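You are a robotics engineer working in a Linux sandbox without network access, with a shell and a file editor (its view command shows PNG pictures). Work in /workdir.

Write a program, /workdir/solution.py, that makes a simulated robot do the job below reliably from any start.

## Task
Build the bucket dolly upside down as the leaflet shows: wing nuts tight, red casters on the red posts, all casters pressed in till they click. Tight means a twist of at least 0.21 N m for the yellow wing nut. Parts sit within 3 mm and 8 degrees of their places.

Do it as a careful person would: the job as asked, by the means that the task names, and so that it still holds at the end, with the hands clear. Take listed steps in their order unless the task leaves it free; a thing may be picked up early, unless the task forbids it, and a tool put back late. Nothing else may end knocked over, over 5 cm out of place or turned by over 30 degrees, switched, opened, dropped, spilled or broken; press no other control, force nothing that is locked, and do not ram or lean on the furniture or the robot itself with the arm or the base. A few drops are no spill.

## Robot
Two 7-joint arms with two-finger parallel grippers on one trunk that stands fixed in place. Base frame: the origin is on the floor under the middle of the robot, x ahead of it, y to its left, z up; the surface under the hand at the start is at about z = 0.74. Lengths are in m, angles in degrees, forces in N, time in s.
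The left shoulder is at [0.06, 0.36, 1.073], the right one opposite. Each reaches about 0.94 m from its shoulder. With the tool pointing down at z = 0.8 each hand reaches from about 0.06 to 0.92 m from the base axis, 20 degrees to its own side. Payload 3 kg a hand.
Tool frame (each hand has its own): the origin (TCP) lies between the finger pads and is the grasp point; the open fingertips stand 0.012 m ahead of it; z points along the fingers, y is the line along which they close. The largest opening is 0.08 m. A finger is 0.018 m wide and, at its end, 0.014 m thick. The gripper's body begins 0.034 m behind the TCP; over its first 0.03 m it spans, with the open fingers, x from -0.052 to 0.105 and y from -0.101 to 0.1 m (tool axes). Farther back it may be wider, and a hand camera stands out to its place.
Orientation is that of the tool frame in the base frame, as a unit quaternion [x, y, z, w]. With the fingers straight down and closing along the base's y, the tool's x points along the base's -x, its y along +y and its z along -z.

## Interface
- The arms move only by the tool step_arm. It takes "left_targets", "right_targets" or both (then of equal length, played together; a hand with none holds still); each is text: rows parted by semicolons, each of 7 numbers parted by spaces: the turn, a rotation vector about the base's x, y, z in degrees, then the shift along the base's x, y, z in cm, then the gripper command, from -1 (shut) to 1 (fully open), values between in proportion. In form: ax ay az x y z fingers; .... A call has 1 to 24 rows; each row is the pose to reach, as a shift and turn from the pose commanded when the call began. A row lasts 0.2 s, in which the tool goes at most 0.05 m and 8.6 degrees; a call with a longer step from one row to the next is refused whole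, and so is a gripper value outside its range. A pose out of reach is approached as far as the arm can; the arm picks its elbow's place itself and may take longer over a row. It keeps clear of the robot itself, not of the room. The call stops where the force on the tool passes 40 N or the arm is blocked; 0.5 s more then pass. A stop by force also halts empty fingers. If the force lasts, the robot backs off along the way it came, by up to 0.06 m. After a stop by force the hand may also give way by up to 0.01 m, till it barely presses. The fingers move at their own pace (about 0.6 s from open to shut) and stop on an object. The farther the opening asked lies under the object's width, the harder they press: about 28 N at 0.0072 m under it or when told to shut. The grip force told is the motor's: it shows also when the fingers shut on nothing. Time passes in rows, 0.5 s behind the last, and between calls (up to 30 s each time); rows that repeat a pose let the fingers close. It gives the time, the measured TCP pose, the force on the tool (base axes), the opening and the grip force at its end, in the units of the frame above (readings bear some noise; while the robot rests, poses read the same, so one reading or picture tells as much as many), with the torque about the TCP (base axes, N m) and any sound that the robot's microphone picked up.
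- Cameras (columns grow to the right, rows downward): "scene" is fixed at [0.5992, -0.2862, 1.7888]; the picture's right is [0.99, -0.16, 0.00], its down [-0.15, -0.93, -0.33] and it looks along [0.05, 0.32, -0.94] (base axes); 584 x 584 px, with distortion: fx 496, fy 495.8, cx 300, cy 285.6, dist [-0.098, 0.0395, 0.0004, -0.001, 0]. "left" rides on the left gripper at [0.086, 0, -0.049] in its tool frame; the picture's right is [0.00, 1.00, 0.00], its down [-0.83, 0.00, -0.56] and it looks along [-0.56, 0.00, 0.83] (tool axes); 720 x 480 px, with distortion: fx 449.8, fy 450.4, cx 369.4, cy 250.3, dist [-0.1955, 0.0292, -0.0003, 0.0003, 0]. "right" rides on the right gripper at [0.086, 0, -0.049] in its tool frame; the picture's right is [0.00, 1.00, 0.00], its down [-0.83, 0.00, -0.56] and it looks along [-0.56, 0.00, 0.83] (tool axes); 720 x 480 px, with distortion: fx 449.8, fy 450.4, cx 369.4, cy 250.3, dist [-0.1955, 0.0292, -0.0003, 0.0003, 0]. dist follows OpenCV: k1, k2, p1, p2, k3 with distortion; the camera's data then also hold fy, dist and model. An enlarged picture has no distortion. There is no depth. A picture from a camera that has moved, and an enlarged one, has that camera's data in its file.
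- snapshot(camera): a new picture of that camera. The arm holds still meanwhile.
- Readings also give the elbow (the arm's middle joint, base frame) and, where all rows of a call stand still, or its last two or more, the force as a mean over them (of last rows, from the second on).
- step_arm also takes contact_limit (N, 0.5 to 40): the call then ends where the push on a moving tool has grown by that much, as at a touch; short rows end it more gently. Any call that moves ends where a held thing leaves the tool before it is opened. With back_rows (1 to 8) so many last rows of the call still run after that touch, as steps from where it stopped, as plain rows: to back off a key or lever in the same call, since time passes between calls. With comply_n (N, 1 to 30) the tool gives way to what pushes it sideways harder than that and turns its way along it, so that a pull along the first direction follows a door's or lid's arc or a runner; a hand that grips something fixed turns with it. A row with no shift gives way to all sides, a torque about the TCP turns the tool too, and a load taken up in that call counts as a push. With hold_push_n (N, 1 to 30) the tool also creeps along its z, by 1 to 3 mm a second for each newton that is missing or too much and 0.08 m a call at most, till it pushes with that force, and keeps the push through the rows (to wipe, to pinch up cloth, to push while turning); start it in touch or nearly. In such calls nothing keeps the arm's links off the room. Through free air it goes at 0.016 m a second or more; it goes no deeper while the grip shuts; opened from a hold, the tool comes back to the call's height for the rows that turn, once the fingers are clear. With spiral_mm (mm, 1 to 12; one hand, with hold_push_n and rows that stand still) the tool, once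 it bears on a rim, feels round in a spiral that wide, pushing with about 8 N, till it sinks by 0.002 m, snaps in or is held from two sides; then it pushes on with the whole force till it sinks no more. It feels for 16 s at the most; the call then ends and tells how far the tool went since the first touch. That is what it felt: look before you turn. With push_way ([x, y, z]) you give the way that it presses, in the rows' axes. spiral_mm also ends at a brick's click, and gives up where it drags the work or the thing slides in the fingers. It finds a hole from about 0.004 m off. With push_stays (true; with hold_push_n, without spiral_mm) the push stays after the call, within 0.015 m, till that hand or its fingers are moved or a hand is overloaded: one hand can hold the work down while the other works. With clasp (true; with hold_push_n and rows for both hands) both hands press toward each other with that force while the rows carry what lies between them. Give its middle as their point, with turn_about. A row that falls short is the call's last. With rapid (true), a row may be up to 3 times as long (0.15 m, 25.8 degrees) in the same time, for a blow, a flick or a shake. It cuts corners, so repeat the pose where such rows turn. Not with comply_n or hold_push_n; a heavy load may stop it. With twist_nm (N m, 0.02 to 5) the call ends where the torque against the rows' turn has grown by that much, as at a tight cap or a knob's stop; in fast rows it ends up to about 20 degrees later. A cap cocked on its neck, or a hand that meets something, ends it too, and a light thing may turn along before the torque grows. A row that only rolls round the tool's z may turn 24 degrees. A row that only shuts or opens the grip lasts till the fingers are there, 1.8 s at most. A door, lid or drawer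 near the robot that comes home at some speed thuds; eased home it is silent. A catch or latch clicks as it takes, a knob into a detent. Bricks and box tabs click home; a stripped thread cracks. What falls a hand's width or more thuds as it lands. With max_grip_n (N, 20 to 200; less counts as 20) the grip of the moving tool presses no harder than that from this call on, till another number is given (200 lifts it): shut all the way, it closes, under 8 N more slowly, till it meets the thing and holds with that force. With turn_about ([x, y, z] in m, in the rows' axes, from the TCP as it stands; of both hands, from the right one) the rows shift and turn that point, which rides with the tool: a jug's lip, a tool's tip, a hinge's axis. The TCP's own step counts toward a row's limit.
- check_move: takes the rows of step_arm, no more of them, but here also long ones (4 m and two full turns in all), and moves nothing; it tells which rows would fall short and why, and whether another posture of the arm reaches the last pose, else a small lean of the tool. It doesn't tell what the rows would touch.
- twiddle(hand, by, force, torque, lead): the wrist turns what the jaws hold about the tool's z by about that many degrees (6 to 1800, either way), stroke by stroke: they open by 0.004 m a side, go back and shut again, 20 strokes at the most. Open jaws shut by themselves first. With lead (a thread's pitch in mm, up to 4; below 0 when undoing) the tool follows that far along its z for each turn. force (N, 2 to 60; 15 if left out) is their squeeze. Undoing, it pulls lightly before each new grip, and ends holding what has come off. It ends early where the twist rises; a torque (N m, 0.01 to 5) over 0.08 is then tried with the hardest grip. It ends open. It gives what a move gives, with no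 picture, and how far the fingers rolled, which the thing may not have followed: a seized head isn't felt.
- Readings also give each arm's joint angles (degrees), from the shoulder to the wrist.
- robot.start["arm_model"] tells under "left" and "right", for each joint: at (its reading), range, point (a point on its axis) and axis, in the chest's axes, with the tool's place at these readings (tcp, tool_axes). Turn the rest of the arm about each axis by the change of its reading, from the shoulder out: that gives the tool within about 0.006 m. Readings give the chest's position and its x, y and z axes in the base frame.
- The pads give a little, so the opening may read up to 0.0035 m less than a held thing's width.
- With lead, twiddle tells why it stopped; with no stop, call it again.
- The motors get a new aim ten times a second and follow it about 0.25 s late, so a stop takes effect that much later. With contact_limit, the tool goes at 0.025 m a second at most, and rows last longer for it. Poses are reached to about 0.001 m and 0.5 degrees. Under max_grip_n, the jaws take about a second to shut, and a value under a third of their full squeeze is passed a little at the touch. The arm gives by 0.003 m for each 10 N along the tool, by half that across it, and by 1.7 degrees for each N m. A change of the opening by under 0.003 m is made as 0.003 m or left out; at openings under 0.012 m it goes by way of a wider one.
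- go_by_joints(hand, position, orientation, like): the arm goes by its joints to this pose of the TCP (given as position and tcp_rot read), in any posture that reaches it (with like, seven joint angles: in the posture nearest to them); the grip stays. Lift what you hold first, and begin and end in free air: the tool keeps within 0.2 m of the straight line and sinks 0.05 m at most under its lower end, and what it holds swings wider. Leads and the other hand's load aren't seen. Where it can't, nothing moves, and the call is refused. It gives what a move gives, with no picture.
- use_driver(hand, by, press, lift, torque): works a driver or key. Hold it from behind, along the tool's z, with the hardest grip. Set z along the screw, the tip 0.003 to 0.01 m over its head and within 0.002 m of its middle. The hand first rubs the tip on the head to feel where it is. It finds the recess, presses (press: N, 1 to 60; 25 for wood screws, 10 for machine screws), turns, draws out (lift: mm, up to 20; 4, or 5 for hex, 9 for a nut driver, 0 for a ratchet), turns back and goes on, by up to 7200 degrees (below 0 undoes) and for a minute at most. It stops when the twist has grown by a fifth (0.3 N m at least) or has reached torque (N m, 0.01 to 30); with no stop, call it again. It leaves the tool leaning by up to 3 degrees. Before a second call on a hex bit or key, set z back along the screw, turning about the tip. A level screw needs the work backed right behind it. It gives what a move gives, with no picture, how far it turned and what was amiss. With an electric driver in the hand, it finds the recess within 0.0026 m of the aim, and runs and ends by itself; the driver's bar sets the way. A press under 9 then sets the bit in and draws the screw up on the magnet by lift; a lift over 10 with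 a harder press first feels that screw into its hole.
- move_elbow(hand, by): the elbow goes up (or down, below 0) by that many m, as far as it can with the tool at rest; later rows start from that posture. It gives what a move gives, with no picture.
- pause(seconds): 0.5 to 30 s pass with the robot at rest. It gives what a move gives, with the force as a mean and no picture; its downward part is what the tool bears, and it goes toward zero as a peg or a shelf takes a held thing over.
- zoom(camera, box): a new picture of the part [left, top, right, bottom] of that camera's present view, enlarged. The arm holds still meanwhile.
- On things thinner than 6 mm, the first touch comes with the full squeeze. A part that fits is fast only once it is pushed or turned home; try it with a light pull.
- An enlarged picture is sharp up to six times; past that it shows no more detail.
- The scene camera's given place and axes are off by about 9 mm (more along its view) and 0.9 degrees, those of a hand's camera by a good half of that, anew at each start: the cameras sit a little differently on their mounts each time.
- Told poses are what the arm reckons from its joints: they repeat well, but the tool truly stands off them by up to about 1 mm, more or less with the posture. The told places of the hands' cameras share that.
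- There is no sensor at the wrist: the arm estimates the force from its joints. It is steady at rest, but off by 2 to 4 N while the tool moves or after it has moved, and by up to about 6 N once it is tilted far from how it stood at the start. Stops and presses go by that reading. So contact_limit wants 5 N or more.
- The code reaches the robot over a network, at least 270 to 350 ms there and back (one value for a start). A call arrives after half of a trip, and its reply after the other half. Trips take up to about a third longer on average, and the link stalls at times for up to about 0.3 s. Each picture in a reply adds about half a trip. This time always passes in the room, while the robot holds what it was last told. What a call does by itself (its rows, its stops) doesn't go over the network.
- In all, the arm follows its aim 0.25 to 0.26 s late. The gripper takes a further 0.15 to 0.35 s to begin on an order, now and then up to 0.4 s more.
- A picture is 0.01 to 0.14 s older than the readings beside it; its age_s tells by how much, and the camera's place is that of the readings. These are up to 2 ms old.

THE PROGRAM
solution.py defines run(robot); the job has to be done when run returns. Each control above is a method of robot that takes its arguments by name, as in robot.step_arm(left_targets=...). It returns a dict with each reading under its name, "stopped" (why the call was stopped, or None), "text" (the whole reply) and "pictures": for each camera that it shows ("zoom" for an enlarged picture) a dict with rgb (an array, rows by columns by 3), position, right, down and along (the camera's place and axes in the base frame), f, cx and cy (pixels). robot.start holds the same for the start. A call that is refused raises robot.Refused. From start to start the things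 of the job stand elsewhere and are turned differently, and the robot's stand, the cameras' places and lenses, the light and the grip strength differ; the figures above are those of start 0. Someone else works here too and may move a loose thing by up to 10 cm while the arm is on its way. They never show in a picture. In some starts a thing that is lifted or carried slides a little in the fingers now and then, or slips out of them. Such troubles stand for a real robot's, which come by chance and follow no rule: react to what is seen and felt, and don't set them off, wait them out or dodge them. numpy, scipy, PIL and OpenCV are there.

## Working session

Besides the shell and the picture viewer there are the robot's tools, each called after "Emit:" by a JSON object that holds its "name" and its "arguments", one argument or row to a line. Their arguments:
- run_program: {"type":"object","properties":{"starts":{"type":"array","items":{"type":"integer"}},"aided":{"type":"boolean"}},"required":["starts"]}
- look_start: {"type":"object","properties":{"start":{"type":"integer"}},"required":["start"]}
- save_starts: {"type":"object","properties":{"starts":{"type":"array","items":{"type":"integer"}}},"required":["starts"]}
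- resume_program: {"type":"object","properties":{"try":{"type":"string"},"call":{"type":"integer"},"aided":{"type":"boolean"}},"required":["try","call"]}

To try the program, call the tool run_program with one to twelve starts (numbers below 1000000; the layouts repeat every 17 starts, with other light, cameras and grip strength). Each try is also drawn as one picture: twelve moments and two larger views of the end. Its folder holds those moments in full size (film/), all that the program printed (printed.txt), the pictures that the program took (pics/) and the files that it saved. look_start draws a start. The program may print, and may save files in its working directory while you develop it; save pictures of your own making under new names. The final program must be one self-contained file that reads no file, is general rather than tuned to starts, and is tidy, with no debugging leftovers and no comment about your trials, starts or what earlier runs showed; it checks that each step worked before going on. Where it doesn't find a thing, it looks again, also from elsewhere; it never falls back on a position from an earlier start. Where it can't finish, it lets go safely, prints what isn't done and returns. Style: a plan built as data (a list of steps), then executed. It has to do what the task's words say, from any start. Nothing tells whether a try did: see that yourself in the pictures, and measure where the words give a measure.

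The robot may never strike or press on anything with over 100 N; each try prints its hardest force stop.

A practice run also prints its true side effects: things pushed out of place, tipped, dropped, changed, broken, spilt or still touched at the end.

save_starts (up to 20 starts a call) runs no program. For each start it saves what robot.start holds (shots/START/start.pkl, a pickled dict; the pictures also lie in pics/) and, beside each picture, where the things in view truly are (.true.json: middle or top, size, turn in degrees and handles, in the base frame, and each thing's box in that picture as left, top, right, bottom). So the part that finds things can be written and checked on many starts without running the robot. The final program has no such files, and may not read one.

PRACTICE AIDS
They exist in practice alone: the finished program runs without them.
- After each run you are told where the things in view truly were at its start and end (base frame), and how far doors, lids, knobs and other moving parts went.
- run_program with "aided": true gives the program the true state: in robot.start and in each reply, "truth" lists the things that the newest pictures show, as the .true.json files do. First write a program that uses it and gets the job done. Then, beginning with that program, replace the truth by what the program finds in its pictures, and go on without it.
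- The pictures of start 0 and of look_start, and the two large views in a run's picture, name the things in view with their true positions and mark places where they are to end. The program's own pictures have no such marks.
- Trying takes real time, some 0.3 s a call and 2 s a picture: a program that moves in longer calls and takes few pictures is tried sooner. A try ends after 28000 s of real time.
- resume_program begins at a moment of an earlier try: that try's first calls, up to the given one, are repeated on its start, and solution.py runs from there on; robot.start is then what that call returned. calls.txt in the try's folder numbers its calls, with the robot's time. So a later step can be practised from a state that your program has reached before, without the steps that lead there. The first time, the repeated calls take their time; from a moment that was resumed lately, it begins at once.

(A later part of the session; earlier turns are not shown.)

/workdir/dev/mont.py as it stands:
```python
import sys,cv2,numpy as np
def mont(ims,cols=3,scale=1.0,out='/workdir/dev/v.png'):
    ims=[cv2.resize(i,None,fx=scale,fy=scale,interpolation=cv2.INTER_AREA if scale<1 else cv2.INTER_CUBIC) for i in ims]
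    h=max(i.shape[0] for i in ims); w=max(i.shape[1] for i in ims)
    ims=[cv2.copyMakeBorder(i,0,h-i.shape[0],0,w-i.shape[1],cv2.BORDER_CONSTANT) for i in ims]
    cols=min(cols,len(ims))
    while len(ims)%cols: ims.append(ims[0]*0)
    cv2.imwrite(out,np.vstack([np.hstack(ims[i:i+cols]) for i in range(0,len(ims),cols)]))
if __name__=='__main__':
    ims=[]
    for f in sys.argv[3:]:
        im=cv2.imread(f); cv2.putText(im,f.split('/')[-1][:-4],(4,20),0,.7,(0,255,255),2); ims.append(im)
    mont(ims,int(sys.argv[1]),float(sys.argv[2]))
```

```bash
cd /workdir; sed -n 291,600p src/j_*.py
```

```text
            if seen and near(arm.pose, hover, 0.015, 12):
                return place, hover
            self.travel(arm, hover)
            view = arm.look()
            self.settle_load(view)
            seen = world.review(view, self.hand(arm)).get(world.base, 0) > 0.33 or place.target.anchor is not world.base
            if not seen:
                arm.go(arm.raised(arm.pose, arm.pose[2, 3] + 0.12))
                self.move_base(find_base(arm.look(), world.base.at[:3, 3], 0.15, world.base.at))
        raise Trouble(f"the looks don't settle on a place for the {load.kind}")

    def lower(self, place, hover):
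        """Lowers the held part onto its spot or into its seat, and makes sure that it is in."""
        load, arm, seat = self.load, self.load.arm, place.target.seat
        above, low = (shift(z=height) @ place.tool for height in (seat.mouth + 4 * MM, self.planner.lowest(load, place)))
        arm.follow(straight(arm.pose, hover) + straight(hover, above, 0.008) + [above])
        if place.target.anchor is None:
            arm.feel(low, 6)
            return
        arm.home_in(above)
        hindered, caster = arm.feel(low) > 2.5 * MM, load.kind.endswith("caster")

        def on_rim():
            return arm.pose[2, 3] - place.tool[2, 3] > seat.mouth - 3 * MM

        if on_rim() and (load.fumbles or not caster):
            arm.play([STILL] * 3, hold_push_n=8, spiral_mm=4, push_way=[0, 0, -1])
        if hindered and caster and not on_rim():
            self.settle_load(arm.look())
        local = inverse(place.target.at) @ arm.pose @ load.within
        if on_rim() or hindered and caster and (length(local[:2, 3]) > 4 * MM or tilt(local) > 7):
            raise Trouble(f"the {load.kind} doesn't go into its place")

    def put(self, finish):
        """Sets the held part into a seat or down on a free spot, lets go, and looks where it is."""
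        world, load, arm = self.world, self.load, self.load.arm
        place, hover = self.hover_over_place(finish)
        seat = place.target.seat
        self.lower(place, hover)
        held = arm.pose @ load.within
        part = Thing(load.kind, shift(z=place.target.at[2, 3] + seat.rests_at - held[2, 3]) @ held)
        world.loose.append(part)
        self.load = None
        self.let_go(arm, load.width)
        part = self.inspect(arm, part)
        if seat.kind == part.kind and world.sits(seat, part.at):
            world.forget(part)
            world.built[seat] = Seated(part.kind, part.at, world.base)
            self.done.discard(seat)

    def gather(self, _):
        """Brings the farthest parts nearer while nothing on the base is in the arm's way."""
        def far(part):
            return self.planner.remoteness(part.core) > FAR

        self.planner.outlooks.clear()
        if not self.load and not self.planner.can_pick([part for part in self.world.loose if far(part)]):
            self.done.add("the far parts")
            return
        if not self.load:
            self.fetch(far)
        self.put(finish=False)

    def fill(self, seats):
        """Moves one part a stage on toward one of the seats."""
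        kinds = {seat.kind for seat in seats if seat in self.world.open_seats(seat.kind)}
        if not kinds:
            raise Trouble("the part beneath isn't in place")
        self.planner.outlooks.clear()
        if not self.load:
            if not any(part.kind in kinds for part in self.world.loose):
                self.hunt(kinds)
            self.fetch(lambda part: part.kind in kinds)
        self.put(finish=True)

    # ------------------------------------------------------------ making things fast

    def seated(self, seat):
        if seat not in self.world.built:
            raise Trouble(f"{seat.name} isn't in place")
        return self.world.built[seat]

    def over_nut(self, arm, nut, yaw, end_yaw):
        """Turns the open hand, clear above the nut, to a new yaw, and lowers it round the nut."""
        arm.opening = NUT_OPENING
        if abs(end_yaw - yaw) > 1:
            arm.play(arm.roll_steps(0, end_yaw - yaw, NUT_OPENING))
        clear = pose(pointing(end_yaw), nut.at[:3, 3] + (NUT_HOLD + NUT_CLEAR) * Z)
        arm.follow(straight(arm.pose, clear) + [clear])
        if arm.feel(shift(z=-NUT_CLEAR) @ clear) > 3 * MM:
            raise Trouble("the fingers met the nut's wings")
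        arm.grip(0)
        if not 0.011 < arm.width < 0.019:
            raise Trouble("the nut isn't in the fingers as meant")

    @staticmethod
    def spin_nut(arm, degrees, strokes):
        """Runs the held nut down its thread, stroke by stroke."""
        sink = PITCH * degrees / 360
        for left in range(strokes - 1, -1, -1):
            rows = arm.roll_steps(0, -degrees, 0, (-MM, -MM - sink)) + [(-degrees * Z, -sink * Z, NUT_OPENING)]
            if left:
                rows += arm.roll_steps(-degrees, 0, NUT_OPENING, (-sink, -sink)) + [(np.zeros(3), -sink * Z, 0.0)]
            arm.play(rows)

    @staticmethod
    def wrench_nut(arm, degrees):
        """Turns the held nut while pressing the base to the table; tells whether its twist rose."""
        push = dict(hold_push_n=float(np.clip(0.6 * arm.squeeze, 17, 21)))
        arm.play([STILL] * 4, **push)
        stiff = arm.play(arm.roll_steps(0, -degrees, 0, rate=12), twist_nm=0.3, **push)
        if stiff:
            arm.play(arm.roll_steps(0, -14, 0, rate=3), twist_nm=0.5, **push)
        arm.grip(NUT_OPENING)
        return stiff

    def tighten(self, seats):
        """Screws a wing nut down till it stops the wrist and its wings have been dragged against the fingers."""
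        world, seat = self.world, seats[0]
        nut = self.seated(seat)
        arm, low, high = self.planner.turning_room(nut, nut.at[:3, 3] + NUT_HOLD * Z, NUT_OPENING)
        middle, stiff = (low + high) / 2, False
        start = high - (high - heading(nut.at[:3, 0])) % 180
        self.travel(arm, pose(pointing(start), nut.at[:3, 3] + (NUT_HOLD + 0.04) * Z), NUT_OPENING)
        for _ in range(14):
            before = world.base.at
            self.inspect(arm, nut)
            gap = nut.on_base[2, 3] - seat.at[2, 3]
            if gap > 4 * MM and not world.sits(seat, nut.at):
                world.forget(nut)
                world.loose.append(Thing("nut", nut.at))
                raise Trouble(f"{seat.name} isn't on its stud")
            yaw = middle + wrapped(yaw_and_lean(arm.pose)[0] - middle)
            lag = wrapped(heading(nut.at[:3, 0]) - yaw, 180)
            if gap < 1.2 * MM and (stiff and 18 < lag < 55 or turn_between(before, world.base.at) > 12):
                self.done.add(seat)
                return
            start = high - (high - heading(nut.at[:3, 0])) % 180
            self.over_nut(arm, nut, yaw, start)
            if gap < 1.7 * MM:
                stiff = self.wrench_nut(arm, min(start - low - 10, 270))
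            elif start - 180 < low:
                self.spin_nut(arm, start - low - 10, 1)
            else:
                self.spin_nut(arm, 180, int(np.clip((gap - 1.1 * MM) / (PITCH / 2), 1, 6)))
            held = np.maximum(arm.pose[:3, 3] - NUT_HOLD * Z, (0, -1, (world.base.at @ seat.at)[2, 3]))
            world.base.at = shift(*(held - nut.at[:3, 3])[:2]) @ world.base.at
            nut.at = pose(turn(Z, yaw_and_lean(arm.pose)[0] + 28 * stiff), held)
            arm.play([(np.zeros(3), height * Z, NUT_OPENING) for height in (0.022, 0.044)])
        raise Trouble(f"{seat.name} doesn't get tight")

    def press(self, seats):
        """Presses a caster into its socket with the shut fingertips till it clicks."""
        seat = seats[0]
        pick = self.close_in(lambda: self.planner.choose_touch(self.seated(seat)))
        arm, heard = pick.arm, pick.arm.snaps
        arm.go(shift(z=6 * MM) @ pick.tool, 0.01)
        touch, idle, depth = pick.tool[2, 3], arm.force[2], -6 * MM
        for step in [10 * MM] + [1.5 * MM] * 8:
            depth += step
            arm.play([(np.zeros(3), -step * share * Z, 0.0) for share in np.linspace(0, 1, int(step / (2.5 * MM)) + 2)[1:]])
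            if arm.snaps > heard:
                self.done.add(seat)
            if seat in self.done or arm.force[2] - idle > 33 or arm.pose[2, 3] < touch - 6 * MM:
                break
        arm.play([(np.zeros(3), (depth + 8 * MM) * share * Z, 0.0) for share in (0.5, 1)])
        arm.go(arm.pose @ shift(z=-0.04))
        if seat not in self.done:
            raise Trouble(f"{seat.name} doesn't click")

    def final_check(self, _):
        self.survey()
        self.done.add("the whole")

    # ------------------------------------------------------------ after trouble

    def recover(self):
        """Gets the hands clear. A held part stays held for another attempt; else everything is looked at anew."""
        self.planner.failures += [self.planner.latest] * (self.planner.latest is not None)
        self.planner.latest = None
        for arm in self.arms:
            if self.load and self.load.arm is arm:
                arm.grip(0)
                if arm.width > 1.5 * MM:
                    self.load.fumbles += 1
                    arm.go(arm.raised(arm.pose, arm.pose[2, 3] + 0.03), 0.01)
                    continue
                self.load = None
            if arm.pose[2, 3] < TABLE + 0.2:
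                arm.grip(arm.width + 2 * FINGER_SLACK if arm.opening == 0 and arm.width > 1.5 * MM else arm.opening)
                arm.go(arm.pose @ shift(z=-0.05), 0.015)
        if not self.load or self.load.fumbles > 2:
            self.done.discard("the parts")

    def leave(self):
        """Lets go of what is held and takes the hands away."""
        if self.load:
            self.put(finish=False)
        for arm in self.arms:
            self.park(arm)


# ---------------------------------------------------------------- the plan

Step = namedtuple("Step", "name action items record attempts")


def make_plan(job):
    """Each step acts on those of its items that aren't yet in its record."""
    done, built = job.done, job.world.built
    return [Step("find the base and the table", job.overview, ["the table"], done, 5),
            Step("calibrate the hands' cameras", job.calibrate, job.arms, done, 6),
            Step("find the parts", job.survey, ["the parts"], done, 40),
            Step("draw the base within reach", job.draw_near, ["the base's place"], done, 6),
            Step("bring far parts nearer", job.gather, ["the far parts"], done, 6),
            Step("lay the brace over the studs", job.fill, BRACE_SEATS, built, 10),
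            Step("set the wing nuts on the studs", job.fill, NUT_SEATS, built, 18),
            Step("tighten the wing nuts", job.tighten, NUT_SEATS, done, 10),
            Step("drop the sockets into the posts", job.fill, SOCKET_SEATS, built, 24),
            Step("stand the casters in the sockets, red on red", job.fill, CASTER_SEATS, built, 32),
            Step("press the casters in till they click", job.press, CASTER_SEATS, done, 13),
            Step("look the dolly over", job.final_check, ["the whole"], done, 2)]


def items_left(step):
    return [item for item in step.items if item not in step.record]


def attempt(robot, name, action, *arguments):
    try:
        action(*arguments)
        return True
    except (Trouble, robot.Refused) as trouble:
        print(f"{name}: {trouble}")
        return False


def run(robot):
    job = Job(robot)
    plan, used = make_plan(job), Counter()
    while True:
        step = next((step for step in plan if items_left(step) and used[step.name] < step.attempts), None)
        if step is None or any(items_left(first) for first in plan[:min(plan.index(step), 2)]):
            break
        used[step.name] += 1
        if not attempt(robot, step.name, step.action, items_left(step)):
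            attempt(robot, "get clear", job.recover)
    if not attempt(robot, "take the hands away", job.leave):
        attempt(robot, "get clear", job.recover)
        attempt(robot, "take the hands away", job.leave)
    undone = [step.name for step in plan if items_left(step) and step.items[0] in SEATS]
    print("Not done: " + "; ".join(undone) if undone else "The dolly is built.")
```

```bash
cd /workdir; cat dev/lg.sh; grep -v -E "^\s+#|review|  seen " runs/020_start5/log.txt | cut -c1-200 | head -150
```

```text
#!/bin/bash
# lg.sh run from_call to_call [grep -v pattern]
awk -v a=${2:-0} -v b=${3:-99999} '{ if (match($0,/#[0-9]+/)) n=substr($0,RSTART+1,RLENGTH-1)+0; else if (match($0,/call [0-9]+/)) n=substr($0,RSTART+5,RLENGTH-5)+0; if (n>=a && n<=b) print }' /workdir/runs/$1/log.txt | sed "s/; the commanded pose is now the measured one//; s/'contact_limit'/cl/; s/stopped in row/STOP/" | grep -v "zoom\|snapshot\|go_b . 1 {'hand': '[a-z]*', 'like'" | grep -v "${4:-XXXX}" | cut -c1-${W:-210}
== find the base and the table [call 0, t 0, real 0, cpu 1]
== calibrate the hands' cameras [call 3, t 8, real 17, cpu 4]
  mount [ 0.0035  0.0007 -0.0066 -0.002  -0.0096 -0.0071] [727.4, -90.5, 739.2] yaw -177.9 tilt 0.0
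== calibrate the hands' cameras [call 11, t 29, real 60, cpu 8]
  mount [-0.0105 -0.0049  0.0065  0.007  -0.0038  0.0041] [725.9, -89.4, 739.7] yaw -177.9 tilt 0.0
== find the parts [call 22, t 59, real 123, cpu 12]
  seek brace 1 [[791.0, 164.0, 759.0, 0]] [1s]
  seek socket 5 [[600.0, 263.0, 749.0, 0], [598.0, 219.0, 753.0, 0], [668.0, 158.0, 753.0, 0], [595.0, 119.0, 753.0, 0], [752.0, 286.0, 749.0, 0]] [1s]
  seek nut 3 [[676.0, 288.0, 746.0, 0], [702.0, 217.0, 750.0, 0], [700.0, 117.0, 750.0, 0]] [5s]
  seek red caster 2 [[690.0, -427.0, 756.0, 89], [902.0, -340.0, 762.0, 91]] [2s]
  seek grey caster 3 [[827.0, -316.0, 761.0, 91], [601.0, -349.0, 810.0, 0], [838.0, -420.0, 766.0, 80]] [26s]
== draw the base within reach [call 29, t 74, real 196, cpu 52]
  shift [-0.045 -0.01   0.   ]
  pick base c1.9 w34/47 r (0.599,-0.136,0.801) lean 0@126 tw 110 bend 30 sl 219 part [726.0, -89.4, 739.5] yaw -177.9 tilt 0.0 [0s]
  pick base c0.6 w34/47 r (0.599,-0.136,0.801) lean 0@130 tw 110 bend 30 sl 219 part [725.8, -89.6, 739.6] yaw -177.9 tilt 0.0 [0s]
  shift [-0.045 -0.01   0.   ]
  grasped w 0.0328 f 29.1 joints [16.0, 32.0, 6.0, 119.0, -6.0, 30.0, 69.0]
== bring far parts nearer [call 39, t 129, real 289, cpu 54]
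  pick red caster c16.5 w61/67 r (0.895,-0.345,0.768) lean 16@-7 tw -127 bend 41 sl 13 part [911.6, -377.2, 759.6] yaw 175.5 tilt 90.7 [6s]
  pick red caster c16.5 w61/67 r (0.895,-0.345,0.768) lean 16@-7 tw -127 bend 41 sl 13 part [911.6, -377.2, 759.6] yaw 175.5 tilt 90.7 [0s]
  pick red caster c15.7 w61/67 r (0.896,-0.345,0.769) lean 16@-6 tw -128 bend 41 sl 14 part [913.0, -376.9, 756.5] yaw 176.0 tilt 90.7 [0s]
  grasped w 0.0608 f 28.6 joints [-12.0, 77.0, 27.0, 48.0, -37.0, 45.0, -162.0]
  place a free spot c13.1 r (0.563,0.352,0.763) lean 30@43 tw -116 bend 29 sl 4 t91 [0s]
  held q 0.87 turn [-0.5, 0.3, -0.3] shift [0.4, -0.5, -0.7] err [-1.3, 0.6, 0.4] t91 joints [42.0, 83.0, 31.0, 42.0, -53.0, 35.0, -149.0]
  place a free spot c11.4 r (0.563,0.351,0.763) lean 30@44 tw -117 bend 30 sl 4 t91 [0s]
== bring far parts nearer [call 53, t 165, real 376, cpu 64]
== drop the sockets into the posts [call 53, t 165, real 377, cpu 64]
  pick socket c1.4 w26/35 r (0.595,0.119,0.779) lean 0@83 tw 27 bend 45 sl 83 part [595.1, 119.0, 744.0] yaw -0.6 tilt 0.0 [1s]
  pick socket c0.1 w26/35 r (0.596,0.119,0.779) lean 0@-61 tw 25 bend 45 sl 83 part [595.6, 118.6, 743.9] yaw 2.2 tilt 0.1 [0s]
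  grasped w 0.025 f 29.3 joints [30.0, 54.0, 15.0, 82.0, -17.0, 46.0, -12.0]
  place socket 4 c0.7 r (0.597,0.008,0.817) lean 0@163 tw 17 bend 39 sl 154 t0 [0s]
  held q 0.94 turn [0.4, -0.3, -0.0] shift [-0.4, -0.1, -0.3] err [-1.3, 0.4, 0.1] t0 joints [17.0, 35.0, 19.0, 104.0, -15.0, 44.0, -19.0]
  place socket 4 c0.0 r (0.597,0.007,0.817) lean 1@-176 tw 16 bend 39 sl 154 t0 [0s]
  sits socket 4 True [0.1, -0.1, 0.2] yaw -179.8 tilt 0.0
== drop the sockets into the posts [call 67, t 195, real 450, cpu 70]
  pick socket c1.1 w26/35 r (0.598,0.219,0.779) lean 0@117 tw 36 bend 61 sl 12 part [597.9, 219.1, 743.8] yaw -3.6 tilt 0.1 [0s]
  pick socket c0.3 w26/35 r (0.598,0.219,0.779) lean 0@32 tw 36 bend 61 sl 12 part [598.4, 218.6, 743.9] yaw -4.1 tilt 0.1 [0s]
  grasped w 0.025 f 28.6 joints [40.0, 72.0, 15.0, 47.0, -16.0, 63.0, -4.0]
  place socket 3 c0.9 r (0.756,0.015,0.817) lean 0@-178 tw 11 bend 63 sl 15 t0 [0s]
  held q 0.89 turn [0.4, -0.2, -0.0] shift [0.0, -0.1, 0.2] err [-0.0, 1.0, -0.4] t0 joints [21.0, 64.0, 15.0, 51.0, -15.0, 67.0, -29.0]
  place socket 3 c0.0 r (0.755,0.015,0.817) lean 0@-179 tw 11 bend 64 sl 14 t0 [0s]
  sits socket 3 True [0.1, -0.4, 0.1] yaw 179.5 tilt 0.1
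== drop the sockets into the posts [call 81, t 223, real 532, cpu 77]
  pick socket c1.3 w26/35 r (0.668,0.157,0.779) lean 11@61 tw 21 bend 43 sl 35 part [668.5, 158.6, 744.0] yaw -0.1 tilt 0.6 [0s]
  pick socket c0.3 w26/35 r (0.668,0.156,0.779) lean 10@63 tw 18 bend 44 sl 34 part [668.9, 157.7, 743.9] yaw 2.8 tilt 0.4 [0s]
  grasped w 0.0246 f 28.7 joints [28.0, 66.0, 18.0, 62.0, -17.0, 45.0, -17.0]
  place socket 2 c1.0 r (0.811,-0.134,0.817) lean 10@63 tw -8 bend 48 sl 44 t0 [0s]
  held q 0.86 turn [0.2, 0.1, -0.0] shift [-0.3, -0.0, -0.1] err [-0.4, 0.2, -0.0] t0 joints [2.0, 56.0, 20.0, 68.0, -11.0, 51.0, -43.0]
  place socket 2 c0.1 r (0.811,-0.135,0.817) lean 10@64 tw -9 bend 48 sl 44 t0 [0s]
  sits socket 2 True [0.1, 0.1, -0.1] yaw -179.5 tilt 0.2
== drop the sockets into the posts [call 94, t 252, real 600, cpu 87]
  pick socket c1.4 w26/35 l (0.600,0.263,0.775) lean 1@92 tw 101 bend 24 sl 249 part [600.3, 263.0, 739.9] yaw -0.5 tilt 0.6 [0s]
  pick socket c0.3 w26/35 l (0.601,0.261,0.774) lean 0@101 tw 106 bend 23 sl 249 part [600.7, 261.2, 739.4] yaw 5.3 tilt 0.1 [0s]
  grasped w 0.0246 f 28.8 joints [5.0, 31.0, 5.0, 126.0, -7.0, 24.0, 66.0]
  place socket 5 c1.6 l (0.555,-0.146,0.817) lean 0@157 tw 3 bend 46 sl 98 t0 [0s]
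  held q 0.94 turn [0.5, -0.6, 0.0] shift [-1.0, -0.0, -0.6] err [0.8, 0.7, -0.3] t0 joints [20.0, 48.0, 33.0, 87.0, -31.0, 54.0, -24.0]
  place socket 5 c0.0 l (0.555,-0.146,0.816) lean 1@50 tw 4 bend 46 sl 97 t0 [0s]
  sits socket 5 True [-0.3, -0.2, -0.2] yaw 42.3 tilt 0.1
== drop the sockets into the posts [call 109, t 287, real 679, cpu 91]
  pick socket c3.5 w26/35 l (0.750,0.289,0.775) lean 19@-56 tw -38 bend 27 sl 134 part [751.8, 287.9, 740.2] yaw 1.7 tilt 1.0 [0s]
  pick socket c1.9 w26/35 l (0.753,0.286,0.774) lean 20@-59 tw -39 bend 28 sl 131 part [754.2, 283.9, 739.8] yaw 0.7 tilt 0.2 [0s]
  grasped w 0.025 f 28.4 joints [-26.0, 54.0, 32.0, 98.0, -19.0, 25.0, -50.0]
  place socket 1 c3.2 l (0.687,-0.234,0.816) lean 20@-43 tw 46 bend 45 sl 3 t0 [0s]
  held q 0.83 turn [0.1, 1.7, -0.0] shift [0.6, 0.2, -0.0] err [1.6, 0.3, -1.6] t0 joints [36.0, 72.0, 16.0, 42.0, -20.0, 48.0, 7.0]
  place socket 1 c1.1 l (0.687,-0.232,0.816) lean 22@-42 tw 47 bend 40 sl 9 t0 [0s]
  sits socket 1 True [0.8, -0.9, 0.5] yaw -163.5 tilt 0.3
== stand the casters in the sockets, red on red [call 124, t 319, real 761, cpu 100]
  pick grey caster c2.5 w30/39 r (0.602,-0.347,0.810) lean 0@63 tw -45 bend 26 sl 262 part [602.5, -338.0, 774.5] yaw -89.7 tilt 0.3 [1s]
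  pick grey caster c0.8 w30/39 r (0.601,-0.346,0.811) lean 0@80 tw -44 bend 26 sl 263 part [601.5, -336.6, 774.6] yaw -90.1 tilt 0.2 [0s]
  grasped w 0.0304 f 29.0 joints [-7.0, 25.0, 8.0, 128.0, -8.0, 27.0, -83.0]
  place caster 2 c1.6 r (0.813,-0.141,0.850) lean 0@-130 tw -32 bend 63 sl 23 t0 [0s]
  held q 0.84 turn [-0.1, -0.2, -0.0] shift [-0.2, 0.1, -0.1] err [-0.5, 0.5, 1.3] t0 joints [10.0, 58.0, 12.0, 55.0, -11.0, 68.0, -73.0]
  place caster 2 c0.8 r (0.813,-0.142,0.850) lean 0@-72 tw -32 bend 63 sl 23 t0 [0s]
  sits caster 2 True [0.2, -0.1, 1.3] yaw 90.1 tilt 0.0
== stand the casters in the sockets, red on red [call 140, t 360, real 857, cpu 107]
  pick red caster c8.3 w50/59 l (0.565,0.364,0.757) lean 40@-46 tw 72 bend 32 sl 281 part [601.3, 344.9, 754.0] yaw -136.6 tilt 90.4 [3s]
  pick red caster c6.5 w50/59 l (0.565,0.363,0.757) lean 40@-46 tw 74 bend 32 sl 281 part [601.6, 344.4, 753.9] yaw -135.6 tilt 90.4 [0s]
  grasped w 0.0491 f 28.8 joints [-6.0, 30.0, 2.0, 132.0, 108.0, 31.0, 26.0]
  place caster 3 c5.2 l (0.765,0.025,0.853) lean 50@-57 tw -62 bend 24 sl 101 t0 [0s]
  held q 0.79 turn [0.5, 1.8, 0.5] shift [1.5, 0.2, -1.0] err [0.6, -1.9, 0.1] t0 joints [21.0, 43.0, 5.0, 90.0, 81.0, 22.0, -105.0]
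  place caster 3 c3.9 l (0.766,0.022,0.854) lean 52@-57 tw -65 bend 24 sl 99 t0 [0s]
  sits caster 3 True [-0.1, 0.2, 1.8] yaw -149.0 tilt 0.2
== stand the casters in the sockets, red on red [call 156, t 402, real 966, cpu 121]
  pick grey caster c14.3 w10/19 r (0.829,-0.371,0.763) lean 1@-12 tw -33 bend 53 sl 32 part [832.4, -358.8, 758.9] yaw 166.9 tilt 90.0 [8s]
  pick grey caster c12.5 w10/19 r (0.827,-0.367,0.763) lean 0@-23 tw -31 bend 53 sl 33 part [830.8, -354.5, 759.2] yaw 165.1 tilt 90.0 [0s]
  grasped w 0.009 f 29.1 joints [-5.0, 65.0, 6.0, 62.0, -7.0, 53.0, -73.0]
  place a free spot c12.6 r (0.659,0.125,0.764) lean 1@-150 tw 54 bend 57 sl 25 t91 [0s]
  held q 0.68 turn [0.0, 0.5, 0.1] shift [0.1, 0.0, -0.3] err [-0.3, 0.5, -0.7] t91 joints [36.0, 65.0, 5.0, 59.0, -5.0, 57.0, 11.0]
  place a free spot c10.9 r (0.660,0.125,0.764) lean 0@-153 tw 54 bend 56 sl 27 t91 [0s]
== stand the casters in the sockets, red on red [call 170, t 449, real 1069, cpu 136]
  pick grey caster c9.9 w50/59 l (0.698,0.163,0.762) lean 40@-130 tw 86 bend 75 sl 55 part [671.0, 131.5, 759.0] yaw 119.9 tilt 90.3 [4s]
  pick grey caster c8.0 w50/59 l (0.698,0.162,0.762) lean 40@-130 tw 86 bend 74 sl 57 part [671.1, 130.3, 758.4] yaw 120.0 tilt 89.9 [0s]
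  grasped w 0.0491 f 28.6 joints [-2.0, 61.0, 16.0, 74.0, 20.0, 70.0, 47.0]
  place caster 1 c6.2 l (0.700,-0.223,0.853) lean 53@-73 tw -20 bend 25 sl 34 t0 [0s]
  held q 0.80 turn [-0.1, 1.5, -0.3] shift [1.2, 0.2, -0.4] err [1.8, -0.7, 1.0] t1 joints [11.0, 71.0, 47.0, 71.0, -7.0, 11.0, -25.0]
  TROUBLE the base isn't where it was
== get clear [call 182, t 485, real 1173, cpu 144]
== stand the casters in the sockets, red on red [call 184, t 489, real 1181, cpu 144]
  place caster 5 c6.4 l (0.567,-0.136,0.853) lean 54@-73 tw -63 bend 26 sl 155 t0 [0s]
  held q 0.82 turn [-0.1, -0.1, 0.1] shift [-0.2, 0.1, 0.2] err [1.6, -1.4, 2.0] t1 joints [-7.0, 54.0, 53.0, 117.0, -7.0, -14.0, -24.0]
  place caster 5 c5.6 l (0.569,-0.140,0.853) lean 54@-73 tw -62 bend 26 sl 152 t0 [0s]
  sits caster 5 True [0.4, -0.9, 2.7] yaw -152.2 tilt 0.1
== stand the casters in the sockets, red on red [call 192, t 505, real 1244, cpu 153]
  pick grey caster c15.1 w50/56 r (0.830,-0.436,0.764) lean 13@70 tw -84 bend 51 sl 34 part [798.8, -412.8, 760.7] yaw 35.0 tilt 102.0 [5s]
  pick grey caster c14.2 w50/56 r (0.839,-0.426,0.763) lean 11@62 tw -89 bend 50 sl 30 part [798.3, -413.0, 758.0] yaw 59.2 tilt 98.9 [1s]
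  grasped w 0.0491 f 28.7 joints [0.0, 67.0, -11.0, 60.0, 26.0, 52.0, -139.0]
  place a free spot c16.3 r (0.684,0.149,0.768) lean 9@-33 tw -60 bend 62 sl 4 t91 [0s]
  held q 0.87 turn [0.1, -0.1, 0.1] shift [-0.0, 0.0, 0.1] err [-0.4, -0.4, -0.4] t91 joints [46.0, 74.0, -12.0, 43.0, 3.0, 61.0, -108.0]
  place a free spot c14.6 r (0.684,0.150,0.768) lean 9@-34 tw -60 bend 63 sl 3 t91 [0s]
== stand the casters in the sockets, red on red [call 207, t 554, real 1359, cpu 163]
  pick grey caster c12.3 w50/59 l (0.679,0.152,0.763) lean 0@131 tw 44 bend 35 sl 144 part [642.8, 138.7, 759.0] yaw 90.1 tilt 90.2 [3s]
  pick grey caster c10.5 w50/59 l (0.680,0.151,0.762) lean 0@-118 tw 43 bend 35 sl 143 part [643.9, 137.9, 758.2] yaw 89.8 tilt 90.2 [0s]
  grasped w 0.0491 f 28.7 joints [12.0, 45.0, 7.0, 100.0, -8.0, 35.0, 3.0]
  place a free spot c10.5 l (0.599,0.332,0.760) lean 1@-180 tw 28 bend 22 sl 252 t91 [0s]
  held q 0.72 turn [0.6, -0.8, 1.5] shift [2.3, 0.6, -0.9] err [1.0, -0.8, -0.9] t91 joints [-3.0, 30.0, 6.0, 127.0, -6.0, 25.0, -12.0]
  place a free spot c9.8 l (0.601,0.332,0.758) lean 2@151 tw 31 bend 23 sl 248 t91 [0s]
== stand the casters in the sockets, red on red [call 222, t 593, real 1462, cpu 170]
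  pick grey caster c7.7 w50/59 l (0.602,0.333,0.757) lean 40@-179 tw 47 bend 81 sl 101 part [563.9, 319.1, 754.2] yaw 90.8 tilt 90.3 [0s]
  pick grey caster c7.0 w50/59 l (0.602,0.333,0.757) lean 40@-179 tw 48 bend 80 sl 105 part [563.3, 318.9, 753.8] yaw 91.2 tilt 89.7 [0s]
  grasped w 0.0491 f 28.9 joints [0.0, 50.0, 3.0, 89.0, 0.0, 80.0, 4.0]
  place caster 1 c6.2 l (0.702,-0.226,0.854) lean 50@-72 tw -37 bend 24 sl 31 t0 [0s]
  held q 0.84 turn [0.5, 0.4, 0.9] shift [0.7, 0.4, -0.2] err [1.2, -1.3, 1.3] t0 joints [15.0, 68.0, 41.0, 68.0, -4.0, 13.0, -47.0]
  TROUBLE the base isn't where it was
== get clear [call 233, t 616, real 1532, cpu 174]
== stand the casters in the sockets, red on red [call 235, t 619, real 1538, cpu 174]
  place caster 1 c6.3 l (0.690,-0.220,0.854) lean 50@-11 tw 134 bend 25 sl 40 t0 [0s]
  held q 0.84 turn [0.0, 1.9, 0.3] shift [0.9, 0.1, -0.3] err [0.6, 0.1, -2.2] t0 joints [71.0, 65.0, -40.0, 73.0, -6.0, 12.0, 57.0]
  place caster 1 c5.3 l (0.690,-0.220,0.853) lean 52@-11 tw 138 bend 25 sl 41 t0 [0s]
  sits caster 1 True [-0.7, 0.4, 0.6] yaw -106.6 tilt 0.4
== stand the casters in the sockets, red on red [call 242, t 633, real 1589, cpu 179]
  pick red caster c14.7 w50/56 r (0.692,-0.431,0.764) lean 1@12 tw -19 bend 31 sl 165 part [655.2, -442.0, 755.6] yaw 86.6 tilt 89.1 [2s]
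  pick red caster c13.8 w50/56 r (0.691,-0.428,0.767) lean 0@120 tw -16 bend 33 sl 163 part [653.5, -437.0, 755.4] yaw 84.4 tilt 90.2 [1s]
  grasped w 0.0488 f 29.4 joints [24.0, 48.0, -32.0, 104.0, 38.0, 39.0, -84.0]
  place a free spot c11.4 r (0.833,-0.452,0.767) lean 1@-75 tw -126 bend 56 sl 23 t91 [0s]
  held q 0.83 turn [-0.1, -0.1, -0.6] shift [0.7, 0.0, -0.6] err [-0.1, 1.0, 0.3] t91 joints [0.0, 66.0, -12.0, 58.0, 12.0, 57.0, -176.0]
  place a free spot c10.1 r (0.833,-0.452,0.766) lean 1@-69 tw -125 bend 56 sl 24 t91 [0s]
== stand the casters in the sockets, red on red [call 258, t 672, real 1694, cpu 184]
  pick red caster c7.7 w50/59 r (0.832,-0.449,0.758) lean 40@-75 tw -24 bend 51 sl 41 part [854.4, -482.9, 754.6] yaw -165.4 tilt 90.0 [0s]
  TROUBLE stopped in row 9 (right hand): the arm was blocked (forearm on something outside); the commanded pose is now the measured one
== get clear [call 259, t 676, real 1703, cpu 184]
== find the parts [call 261, t 679, real 1714, cpu 184]
== stand the casters in the sockets, red on red [call 267, t 691, real 1764, cpu 193]
  pick red caster c11.6 w50/59 r (0.832,-0.449,0.758) lean 42@-76 tw -23 bend 53 sl 38 part [854.4, -483.3, 755.9] yaw -166.1 tilt 91.7 [2s]
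  pick red caster c9.1 w50/59 r (0.832,-0.449,0.758) lean 30@-56 tw -48 bend 33 sl 64 part [854.6, -482.8, 755.0] yaw -165.3 tilt 90.0 [0s]
  grasped w 0.0491 f 28.8 joints [-4.0, 61.0, -1.0, 76.0, -45.0, 32.0, -92.0]
  place caster 4 c8.5 r (0.595,-0.006,0.852) lean 62@142 tw -117 bend 86 sl 61 t0 [0s]
  held q 0.87 turn [-0.4, 1.4, -0.3] shift [-0.1, 0.0, -0.3] err [-0.2, -0.1, 0.1] t0 joints [-11.0, 60.0, 44.0, 79.0, 17.0, 84.0, -145.0]
  TROUBLE the base isn't where it was
== get clear [call 277, t 726, real 1847, cpu 197]
== stand the casters in the sockets, red on red [call 279, t 729, real 1856, cpu 197]
```

```bash
cd /workdir; cat dev/common.py; cat dev/t13.py; ls runs/020_start5 runs/020_start5/st | head -80
```

```text
import pickle,glob,os,sys,time
for _f in sorted(glob.glob('/workdir/src/[a-j]_*.py')): exec(compile(open(_f).read(),_f,'exec'))
from mont import mont
class Cam0:
    def __init__(s): s.mount=np.eye(4); s.shake=ARM_ERROR
def loadview(path,cam):
    p=pickle.load(open(path+'.pkl','rb')); p['rgb']=cv2.imread(path+'.png')[:,:,::-1].copy()
    v=View(p,cam); v.meta=p; v.name=path.split('/')[-1]; return v
def overlay(v,items,scale=2,crop=True,found=None):
    im=cv2.resize(v.rgb[:,:,::-1],None,fx=scale,fy=scale,interpolation=cv2.INTER_CUBIC); allp=[]
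    for sh,at in items:
        i,o=sh.seen_edges(apply(inverse(at),v.eye)); P=apply(at,sh.points[i])
        px=(v.pixels(P)+.5)*scale-.5; ok=v.inside(px/scale)
        allp.append(px[ok])
        for p in px[ok]: cv2.circle(im,(int(p[0]*16),int(p[1]*16)),12,(0,255,0),-1,cv2.LINE_AA,4)
    if crop and sum(len(a) for a in allp):
        a=np.vstack(allp); lo=np.maximum(a.min(0)-25,0).astype(int); hi=(a.max(0)+25).astype(int); im=im[lo[1]:hi[1],lo[0]:hi[0]]
    return np.ascontiguousarray(im)
def fitsize(im,w=580,h=440):
    s=min(w/im.shape[1],h/im.shape[0]); return cv2.resize(im,None,fx=s,fy=s,interpolation=cv2.INTER_AREA if s<1 else cv2.INTER_CUBIC)
np.set_printoptions(precision=4,suppress=True,linewidth=200)
def basepose(t): return pose(turn(Z,t['yaw']),[*t['centre'][:2],.74])@shift(0,-.0128,0)
CAL=[12,12,10,8,6,5,4,4,3,3,2,2,1.5,1.5]
def dataset(d):
    class D: pass
    D.cams={k:Camera(k,ARM_ERROR) for k in 'lrs'}
    D.v={os.path.basename(f)[:-4]:None for f in glob.glob(d+'/*.pkl')}
    for n in D.v: D.v[n]=loadview(d+'/'+n,D.cams[n[0] if n[1] in 'bt' and n[0] in 'lr' else 's'])
    D.truth=D.v['full'].meta['truth']; return D
def desc(T): return f"{(T[:3,3]*1000).round(1)} yaw {heading(T[:3,0]):.2f}"
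def fk(m,q):
    T=np.eye(4); out=[]
    for p,a,at,v in zip(m['point'],m['axis'],m['at'],q):
        p=np.array(p)+[0,0,1.073]; out.append((apply(T,p),T[:3,:3]@a)); T=T@shift(*p)@spin(unit(a),v-at)@shift(*-p)
    return out,T@pose(np.array(m['tool_axes']).T,np.array(m['tcp'])+[0,0,1.073])
import json
def runview(path,cam):
    j=json.load(open(path+'.json')); j['rgb']=cv2.imread(path+'.png')[:,:,::-1].copy()
    if 'fx' in j and 'f' not in j: j['f']=j['fx']
    return View(j,cam)
import gzip,re
def picfile(run,call):
    L=[l.split() for l in open(f'/workdir/runs/{run}/calls.txt')]; k=[int(l[0]) for l in L if l[-1] in('snapshot','zoom')]
    F=sorted(f[:-4] for f in glob.glob(f'/workdir/runs/{run}/pics/*.png') if not os.path.basename(f).startswith('000'))
    M=[int(m) for m in re.findall(r'#(\d+) (?:snapshot|zoom)',open(f'/workdir/runs/{run}/log.txt').read())]
    return F[len(F)-len(M)+M.index(call)]
def state(run,call):
    n=max(int(os.path.basename(f)[:-3]) for f in glob.glob(f'/workdir/runs/{run}/st/*.gz') if int(os.path.basename(f)[:-3])<=call)
    return pickle.load(gzip.open(f'/workdir/runs/{run}/st/{n}.gz'))
def callview(run,call):
    f=picfile(run,call); name=f.split('_')[-1]; s=state(run,call)
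    cam=Camera(name,ARM_ERROR if name in('left','right') else spread(.02,.1)); cam.mount=s['mounts'][{'left':0,'right':1}.get(name,2)]
    return runview(f,cam)
from common import *
class Fake:
    start={f'{h}_{k}':v for h in('left','right') for k,v in dict(tcp_rot=[0,1,0,0],position=[.6,0,1],width=.08,gripper_force=0,ft_force=[0,0,0]).items()}
    for h in('left','right'): start[h+'_joint angles']=[0]*7
def loadworld(w):
    W=World(); W.table,W.bulky,W.ground=w['table'],w['bulky'],w['ground']
    for k,at in w['things']:
        t=Thing(k,at)
        if k=='base': W.base=t
        elif 'tray' in k: W.trays.append(t)
        else: W.loose.append(t)
    return W
def td(a,T):
    y,l=yaw_and_lean(T); p=a.posture(T); return f"({T[0,3]:.2f},{T[1,3]:.2f}) lean {length(l):.0f}@{heading(l):.0f} tw {p.twist:.0f} bend {p.bend:.0f} sl {p.slack*1e3:.0f}"
def simulate(W,verbose=True):
    arms=[Arm(Fake,'left'),Arm(Fake,'right')]
    for a in arms: a.pose=a.parking
    P=Planner(W,arms); m=P.base_shift(); print('shift',m,desc(W.base.at)); n=0; noroute=0
    if m is not None: p=P.choose_handle(m); print('  handle',p.arm.name,td(p.arm,p.tool),round(p.cost,1))
    if m is not None: W.base.at=shift(*m)@W.base.at
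    def trav(a,g,w,load):
        nonlocal noroute
        for o in arms:
            if o is not a: o.pose=o.parking
        r=P.route(a,g,w,load); a.pose=g
        if r is None: noroute+=1; print('     NO ROUTE')
        return len(r or [])
    for seats in([],BRACE_SEATS,NUT_SEATS,SOCKET_SEATS,CASTER_SEATS):
        if seats is SOCKET_SEATS: print('  turn',[(r[0].name,round(r[2]-r[1])) for r in(P.turning_room(W.built[s],W.built[s].at[:3,3]+.02*Z,.038) for s in NUT_SEATS)])
        for _ in range(14):
            todo=[s for s in seats if s not in W.built]
            P.outlooks.clear(); cand=[x for x in W.loose if (x.kind in {s.kind for s in todo} if seats else P.remoteness(x.core)>.835)]
            if not cand: break
            t=time.time()
            try:
                p=P.choose_pick(cand); a=p.arm
                r1=trav(a,p.tool@shift(z=-STAND_OFF),p.width,None); W.loose.remove(p.thing); load=Load(a,p.thing.kind,p.within,p.width); a.pose=shift(z=.035)@p.tool
                q=P.choose_place(load,bool(seats)); r2=trav(a,shift(z=q.target.seat.mouth+HOVER)@q.tool,p.width,load); a.pose=q.tool@shift(z=-STAND_OFF); n+=1
            except Trouble as e: print('  TROUBLE',e); break
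            s=q.target.seat; at=q.tool@load.within
            if s in todo and s.kind==load.kind: W.built[s]=Seated(load.kind,at,W.base)
            else: W.loose.append(Thing(load.kind,at))
            if verbose and(seats is CASTER_SEATS or s not in todo or p.cost>5): print(f"  {a.name[0]} {load.kind:11} t{tilt(p.thing.at):.0f} w{p.width*1e3:.0f}/{p.opening*1e3:.0f} c{p.cost:.1f} {td(a,p.tool)} -> {s.name}{'' if s in W.built else '*'} c{q.cost:.1f} t{tilt(at):.0f} {td(a,q.tool)} rows {r1},{r2} {time.time()-t:.0f}s")
    print('  press',[round(P.choose_touch(W.built[s]).cost,1) for s in CASTER_SEATS if s in W.built])
    print('  moves',n,'left',[s.name for s in CASTER_SEATS+SOCKET_SEATS if s not in W.built])
if __name__=='__main__':
    for s in sys.argv[1:]: print('start',s); simulate(loadworld(pickle.load(open(f'/workdir/dev/world{s}.pkl','rb'))))
runs/020_start5:
calls.txt
film
film.png
log.txt
ov
pics
printed.txt
solution.py
st

runs/020_start5/st:
0.gz
109.gz
11.gz
124.gz
140.gz
156.gz
170.gz
182.gz
184.gz
192.gz
207.gz
22.gz
222.gz
233.gz
235.gz
242.gz
258.gz
259.gz
261.gz
267.gz
277.gz
279.gz
286.gz
29.gz
298.gz
3.gz
39.gz
53.gz
67.gz
81.gz
94.gz
```

```bash
cd /workdir; W=230 dev/lg.sh 020_start5 170 192; W=230 dev/lg.sh 020_start5 277 300; ls runs/020_start5/ov | tr '\n' ' '
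```

```text
  review base:0.73 socket t:0.91 nut:0.86 nut:0.85 nut:0.87 grey cas:0.81 | base [683.0, -98.5, 739.0] yaw -177.2 tilt 0.0 [2s]
  seen grey caster q 0.81 [671.0, 131.5, 759.0] yaw 119.9 tilt 90.3 err [0.4, 0.5, -1.1] t90 hand yaw 29.8
== stand the casters in the sockets, red on red [call 170, t 449, real 1069, cpu 136]
  pick grey caster c9.9 w50/59 l (0.698,0.163,0.762) lean 40@-130 tw 86 bend 75 sl 55 part [671.0, 131.5, 759.0] yaw 119.9 tilt 90.3 [4s]
  review socket t:0.84 nut:0.92 nut:0.88 grey cas:0.82 | base [683.0, -98.5, 739.0] yaw -177.2 tilt 0.0 [1s]
  seen grey caster q 0.82 [671.1, 130.3, 758.4] yaw 120.0 tilt 89.9 err [0.4, -0.6, -1.5] t90 hand yaw 50.1
  pick grey caster c8.0 w50/59 l (0.698,0.162,0.762) lean 40@-130 tw 86 bend 74 sl 57 part [671.1, 130.3, 758.4] yaw 120.0 tilt 89.9 [0s]
    #175 step l 7 {cl: 8.0}   p [0.6976, 0.161, 0.7618] yaw 49.9 F [2.2, 2.5, -0.4] Tz -0.01 w 0.0593
  grasped w 0.0491 f 28.6 joints [-2.0, 61.0, 16.0, 74.0, 20.0, 70.0, 47.0]
  place caster 1 c6.2 l (0.700,-0.223,0.853) lean 53@-73 tw -20 bend 25 sl 34 t0 [0s]
  held q 0.80 turn [-0.1, 1.5, -0.3] shift [1.2, 0.2, -0.4] err [1.8, -0.7, 1.0] t1 joints [11.0, 71.0, 47.0, 71.0, -7.0, 11.0, -25.0]
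  review caster t:0.67 red cast:0.57 grey cas:0.49 | base [683.0, -98.5, 739.0] yaw -177.2 tilt 0.0 [2s]
  TROUBLE the base isn't where it was
== get clear [call 182, t 485, real 1173, cpu 144]
== stand the casters in the sockets, red on red [call 184, t 489, real 1181, cpu 144]
  place caster 5 c6.4 l (0.567,-0.136,0.853) lean 54@-73 tw -63 bend 26 sl 155 t0 [0s]
  held q 0.82 turn [-0.1, -0.1, 0.1] shift [-0.2, 0.1, 0.2] err [1.6, -1.4, 2.0] t1 joints [-7.0, 54.0, 53.0, 117.0, -7.0, -14.0, -24.0]
  review base:0.47 caster t:0.55 red cast:0.67 grey cas:0.64 | base [685.7, -102.0, 739.0] yaw -177.2 tilt 0.0 [3s]
  place caster 5 c5.6 l (0.569,-0.140,0.853) lean 54@-73 tw -62 bend 26 sl 152 t0 [0s]
    #189 step l 6 {cl: 8.0}   p [0.5698, -0.1393, 0.8568] yaw -48.0 F [1.2, 1.0, 1.6] Tz 0.01 w 0.0491
  review base:0.43 caster t:0.52 red cast:0.20 grey cas:0.19 grey cas:0.79 | base [685.4, -101.1, 739.7] yaw -176.8 tilt 0.0 [3s]
  seen grey caster q 0.85 [559.1, -149.1, 817.4] yaw 31.0 tilt 0.1 err [0.6, -2.4, 1.5] t0 hand yaw -48.1
  sits caster 5 True [0.4, -0.9, 2.7] yaw -152.2 tilt 0.1
== stand the casters in the sockets, red on red [call 192, t 505, real 1244, cpu 153]
  pick grey caster c15.1 w50/56 r (0.830,-0.436,0.764) lean 13@70 tw -84 bend 51 sl 34 part [798.8, -412.8, 760.7] yaw 35.0 tilt 102.0 [5s]
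  TROUBLE the base isn't where it was
== get clear [call 277, t 726, real 1847, cpu 197]
== stand the casters in the sockets, red on red [call 279, t 729, real 1856, cpu 197]
  place a free spot c12.7 r (0.561,0.322,0.760) lean 30@35 tw -97 bend 24 sl 24 t91 [2s]
  held q 0.87 turn [0.0, -0.2, -0.0] shift [-0.4, 0.0, 0.4] err [-1.0, 0.0, -0.2] t90 joints [50.0, 70.0, 7.0, 58.0, -34.0, 26.0, -137.0]
  review nut:0.93 | base [683.0, -97.4, 739.1] yaw -176.9 tilt 0.0 [0s]
  place a free spot c11.1 r (0.561,0.322,0.760) lean 30@35 tw -97 bend 24 sl 24 t91 [0s]
    #283 step r 1 {cl: 6}   p [0.5614, 0.3223, 0.7612] yaw -144.9 F [1.8, 0.3, -1.6] Tz 0.13 w 0.0491
  review nut:0.90 red cast:0.94 | base [683.0, -97.4, 739.1] yaw -176.9 tilt 0.0 [0s]
  seen red caster q 0.94 [593.8, 345.7, 754.4] yaw -74.7 tilt 89.9 err [-1.8, -0.5, -1.5] t90 hand yaw -144.9
== stand the casters in the sockets, red on red [call 286, t 743, real 1902, cpu 200]
  pick red caster c7.6 w50/59 r (0.560,0.323,0.758) lean 40@15 tw -54 bend 31 sl 19 part [593.8, 345.7, 754.4] yaw -74.7 tilt 89.9 [0s]
  review red cast:0.89 | base [683.0, -97.4, 739.1] yaw -176.9 tilt 0.0 [0s]
  seen red caster q 0.89 [594.1, 345.4, 754.7] yaw -74.7 tilt 90.1 err [-1.5, -0.7, -1.2] t90 hand yaw -164.8
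  pick red caster c7.0 w50/59 r (0.560,0.323,0.758) lean 40@15 tw -54 bend 31 sl 19 part [594.1, 345.4, 754.7] yaw -74.7 tilt 90.1 [0s]
    #290 step r 7 {cl: 8.0}   p [0.5596, 0.323, 0.7573] yaw -164.6 F [1.7, 1.3, 0.1] Tz 0.01 w 0.0593
  grasped w 0.0495 f 28.8 joints [63.0, 75.0, -13.0, 55.0, -37.0, 27.0, -103.0]
  place caster 4 c6.0 r (0.585,0.010,0.853) lean 50@63 tw -92 bend 24 sl 207 t0 [0s]
  held q 0.88 turn [1.7, -5.5, 0.5] shift [-1.7, -0.4, 0.2] err [0.2, 0.6, 1.9] t0 joints [5.0, 29.0, 34.0, 116.0, 110.0, 11.0, -141.0]
  review base:0.85 socket t:0.69 brace:0.70 nut:0.74 nut:0.71 nut:0.28 | base [682.5, -98.4, 739.5] yaw -176.8 tilt 0.0 [2s]
  place caster 4 c4.0 r (0.585,0.011,0.853) lean 44@66 tw -76 bend 21 sl 208 t0 [0s]
    #297 step r 6 {cl: 8.0} STOP 3 (right hand): the force on the tool changed by as much as was asked; the commanded pose now l  p [0.5857, 0.0108, 0.8806] yaw 64.2 F [0.8, 0.1, -1.7] Tz 0.19 w 0.0495
    #298 step r 6 {cl: 8.0} STOP 3 (right hand): the force on the tool changed by as much as was asked; the commanded pose now l  p [0.5858, 0.0109, 0.8805] yaw 64.3 F [0.5, 0.2, -1.7] Tz 0.17 w 0.0495
  TROUBLE the red caster doesn't go into its place
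stopped
end [call 298, t 772, real 1996, cpu 204]
0031.jpg 0041.jpg 0048.jpg 0053.jpg 0056.jpg 0062.jpg 0067.jpg 0069.jpg 0075.jpg 0081.jpg 0083.jpg 0089.jpg 0094.jpg 0097.jpg 0103.jpg 0109.jpg 0111.jpg 0117.jpg 0124.jpg 0128.jpg 0134.jpg 0140.jpg 0143.jpg 0150.jpg 0156.jpg 0159.jpg 0165.jpg 0170.jpg 0173.jpg 0180.jpg 0186.jpg 0192.jpg 0196.jpg 0202.jpg 0207.jpg 0211.jpg 0217.jpg 0222.jpg 0224.jpg 0231.jpg 0237.jpg 0242.jpg 0247.jpg 0253.jpg 0258.jpg 0269.jpg 0275.jpg 0281.jpg 0286.jpg 0288.jpg 0295.jpg 
```

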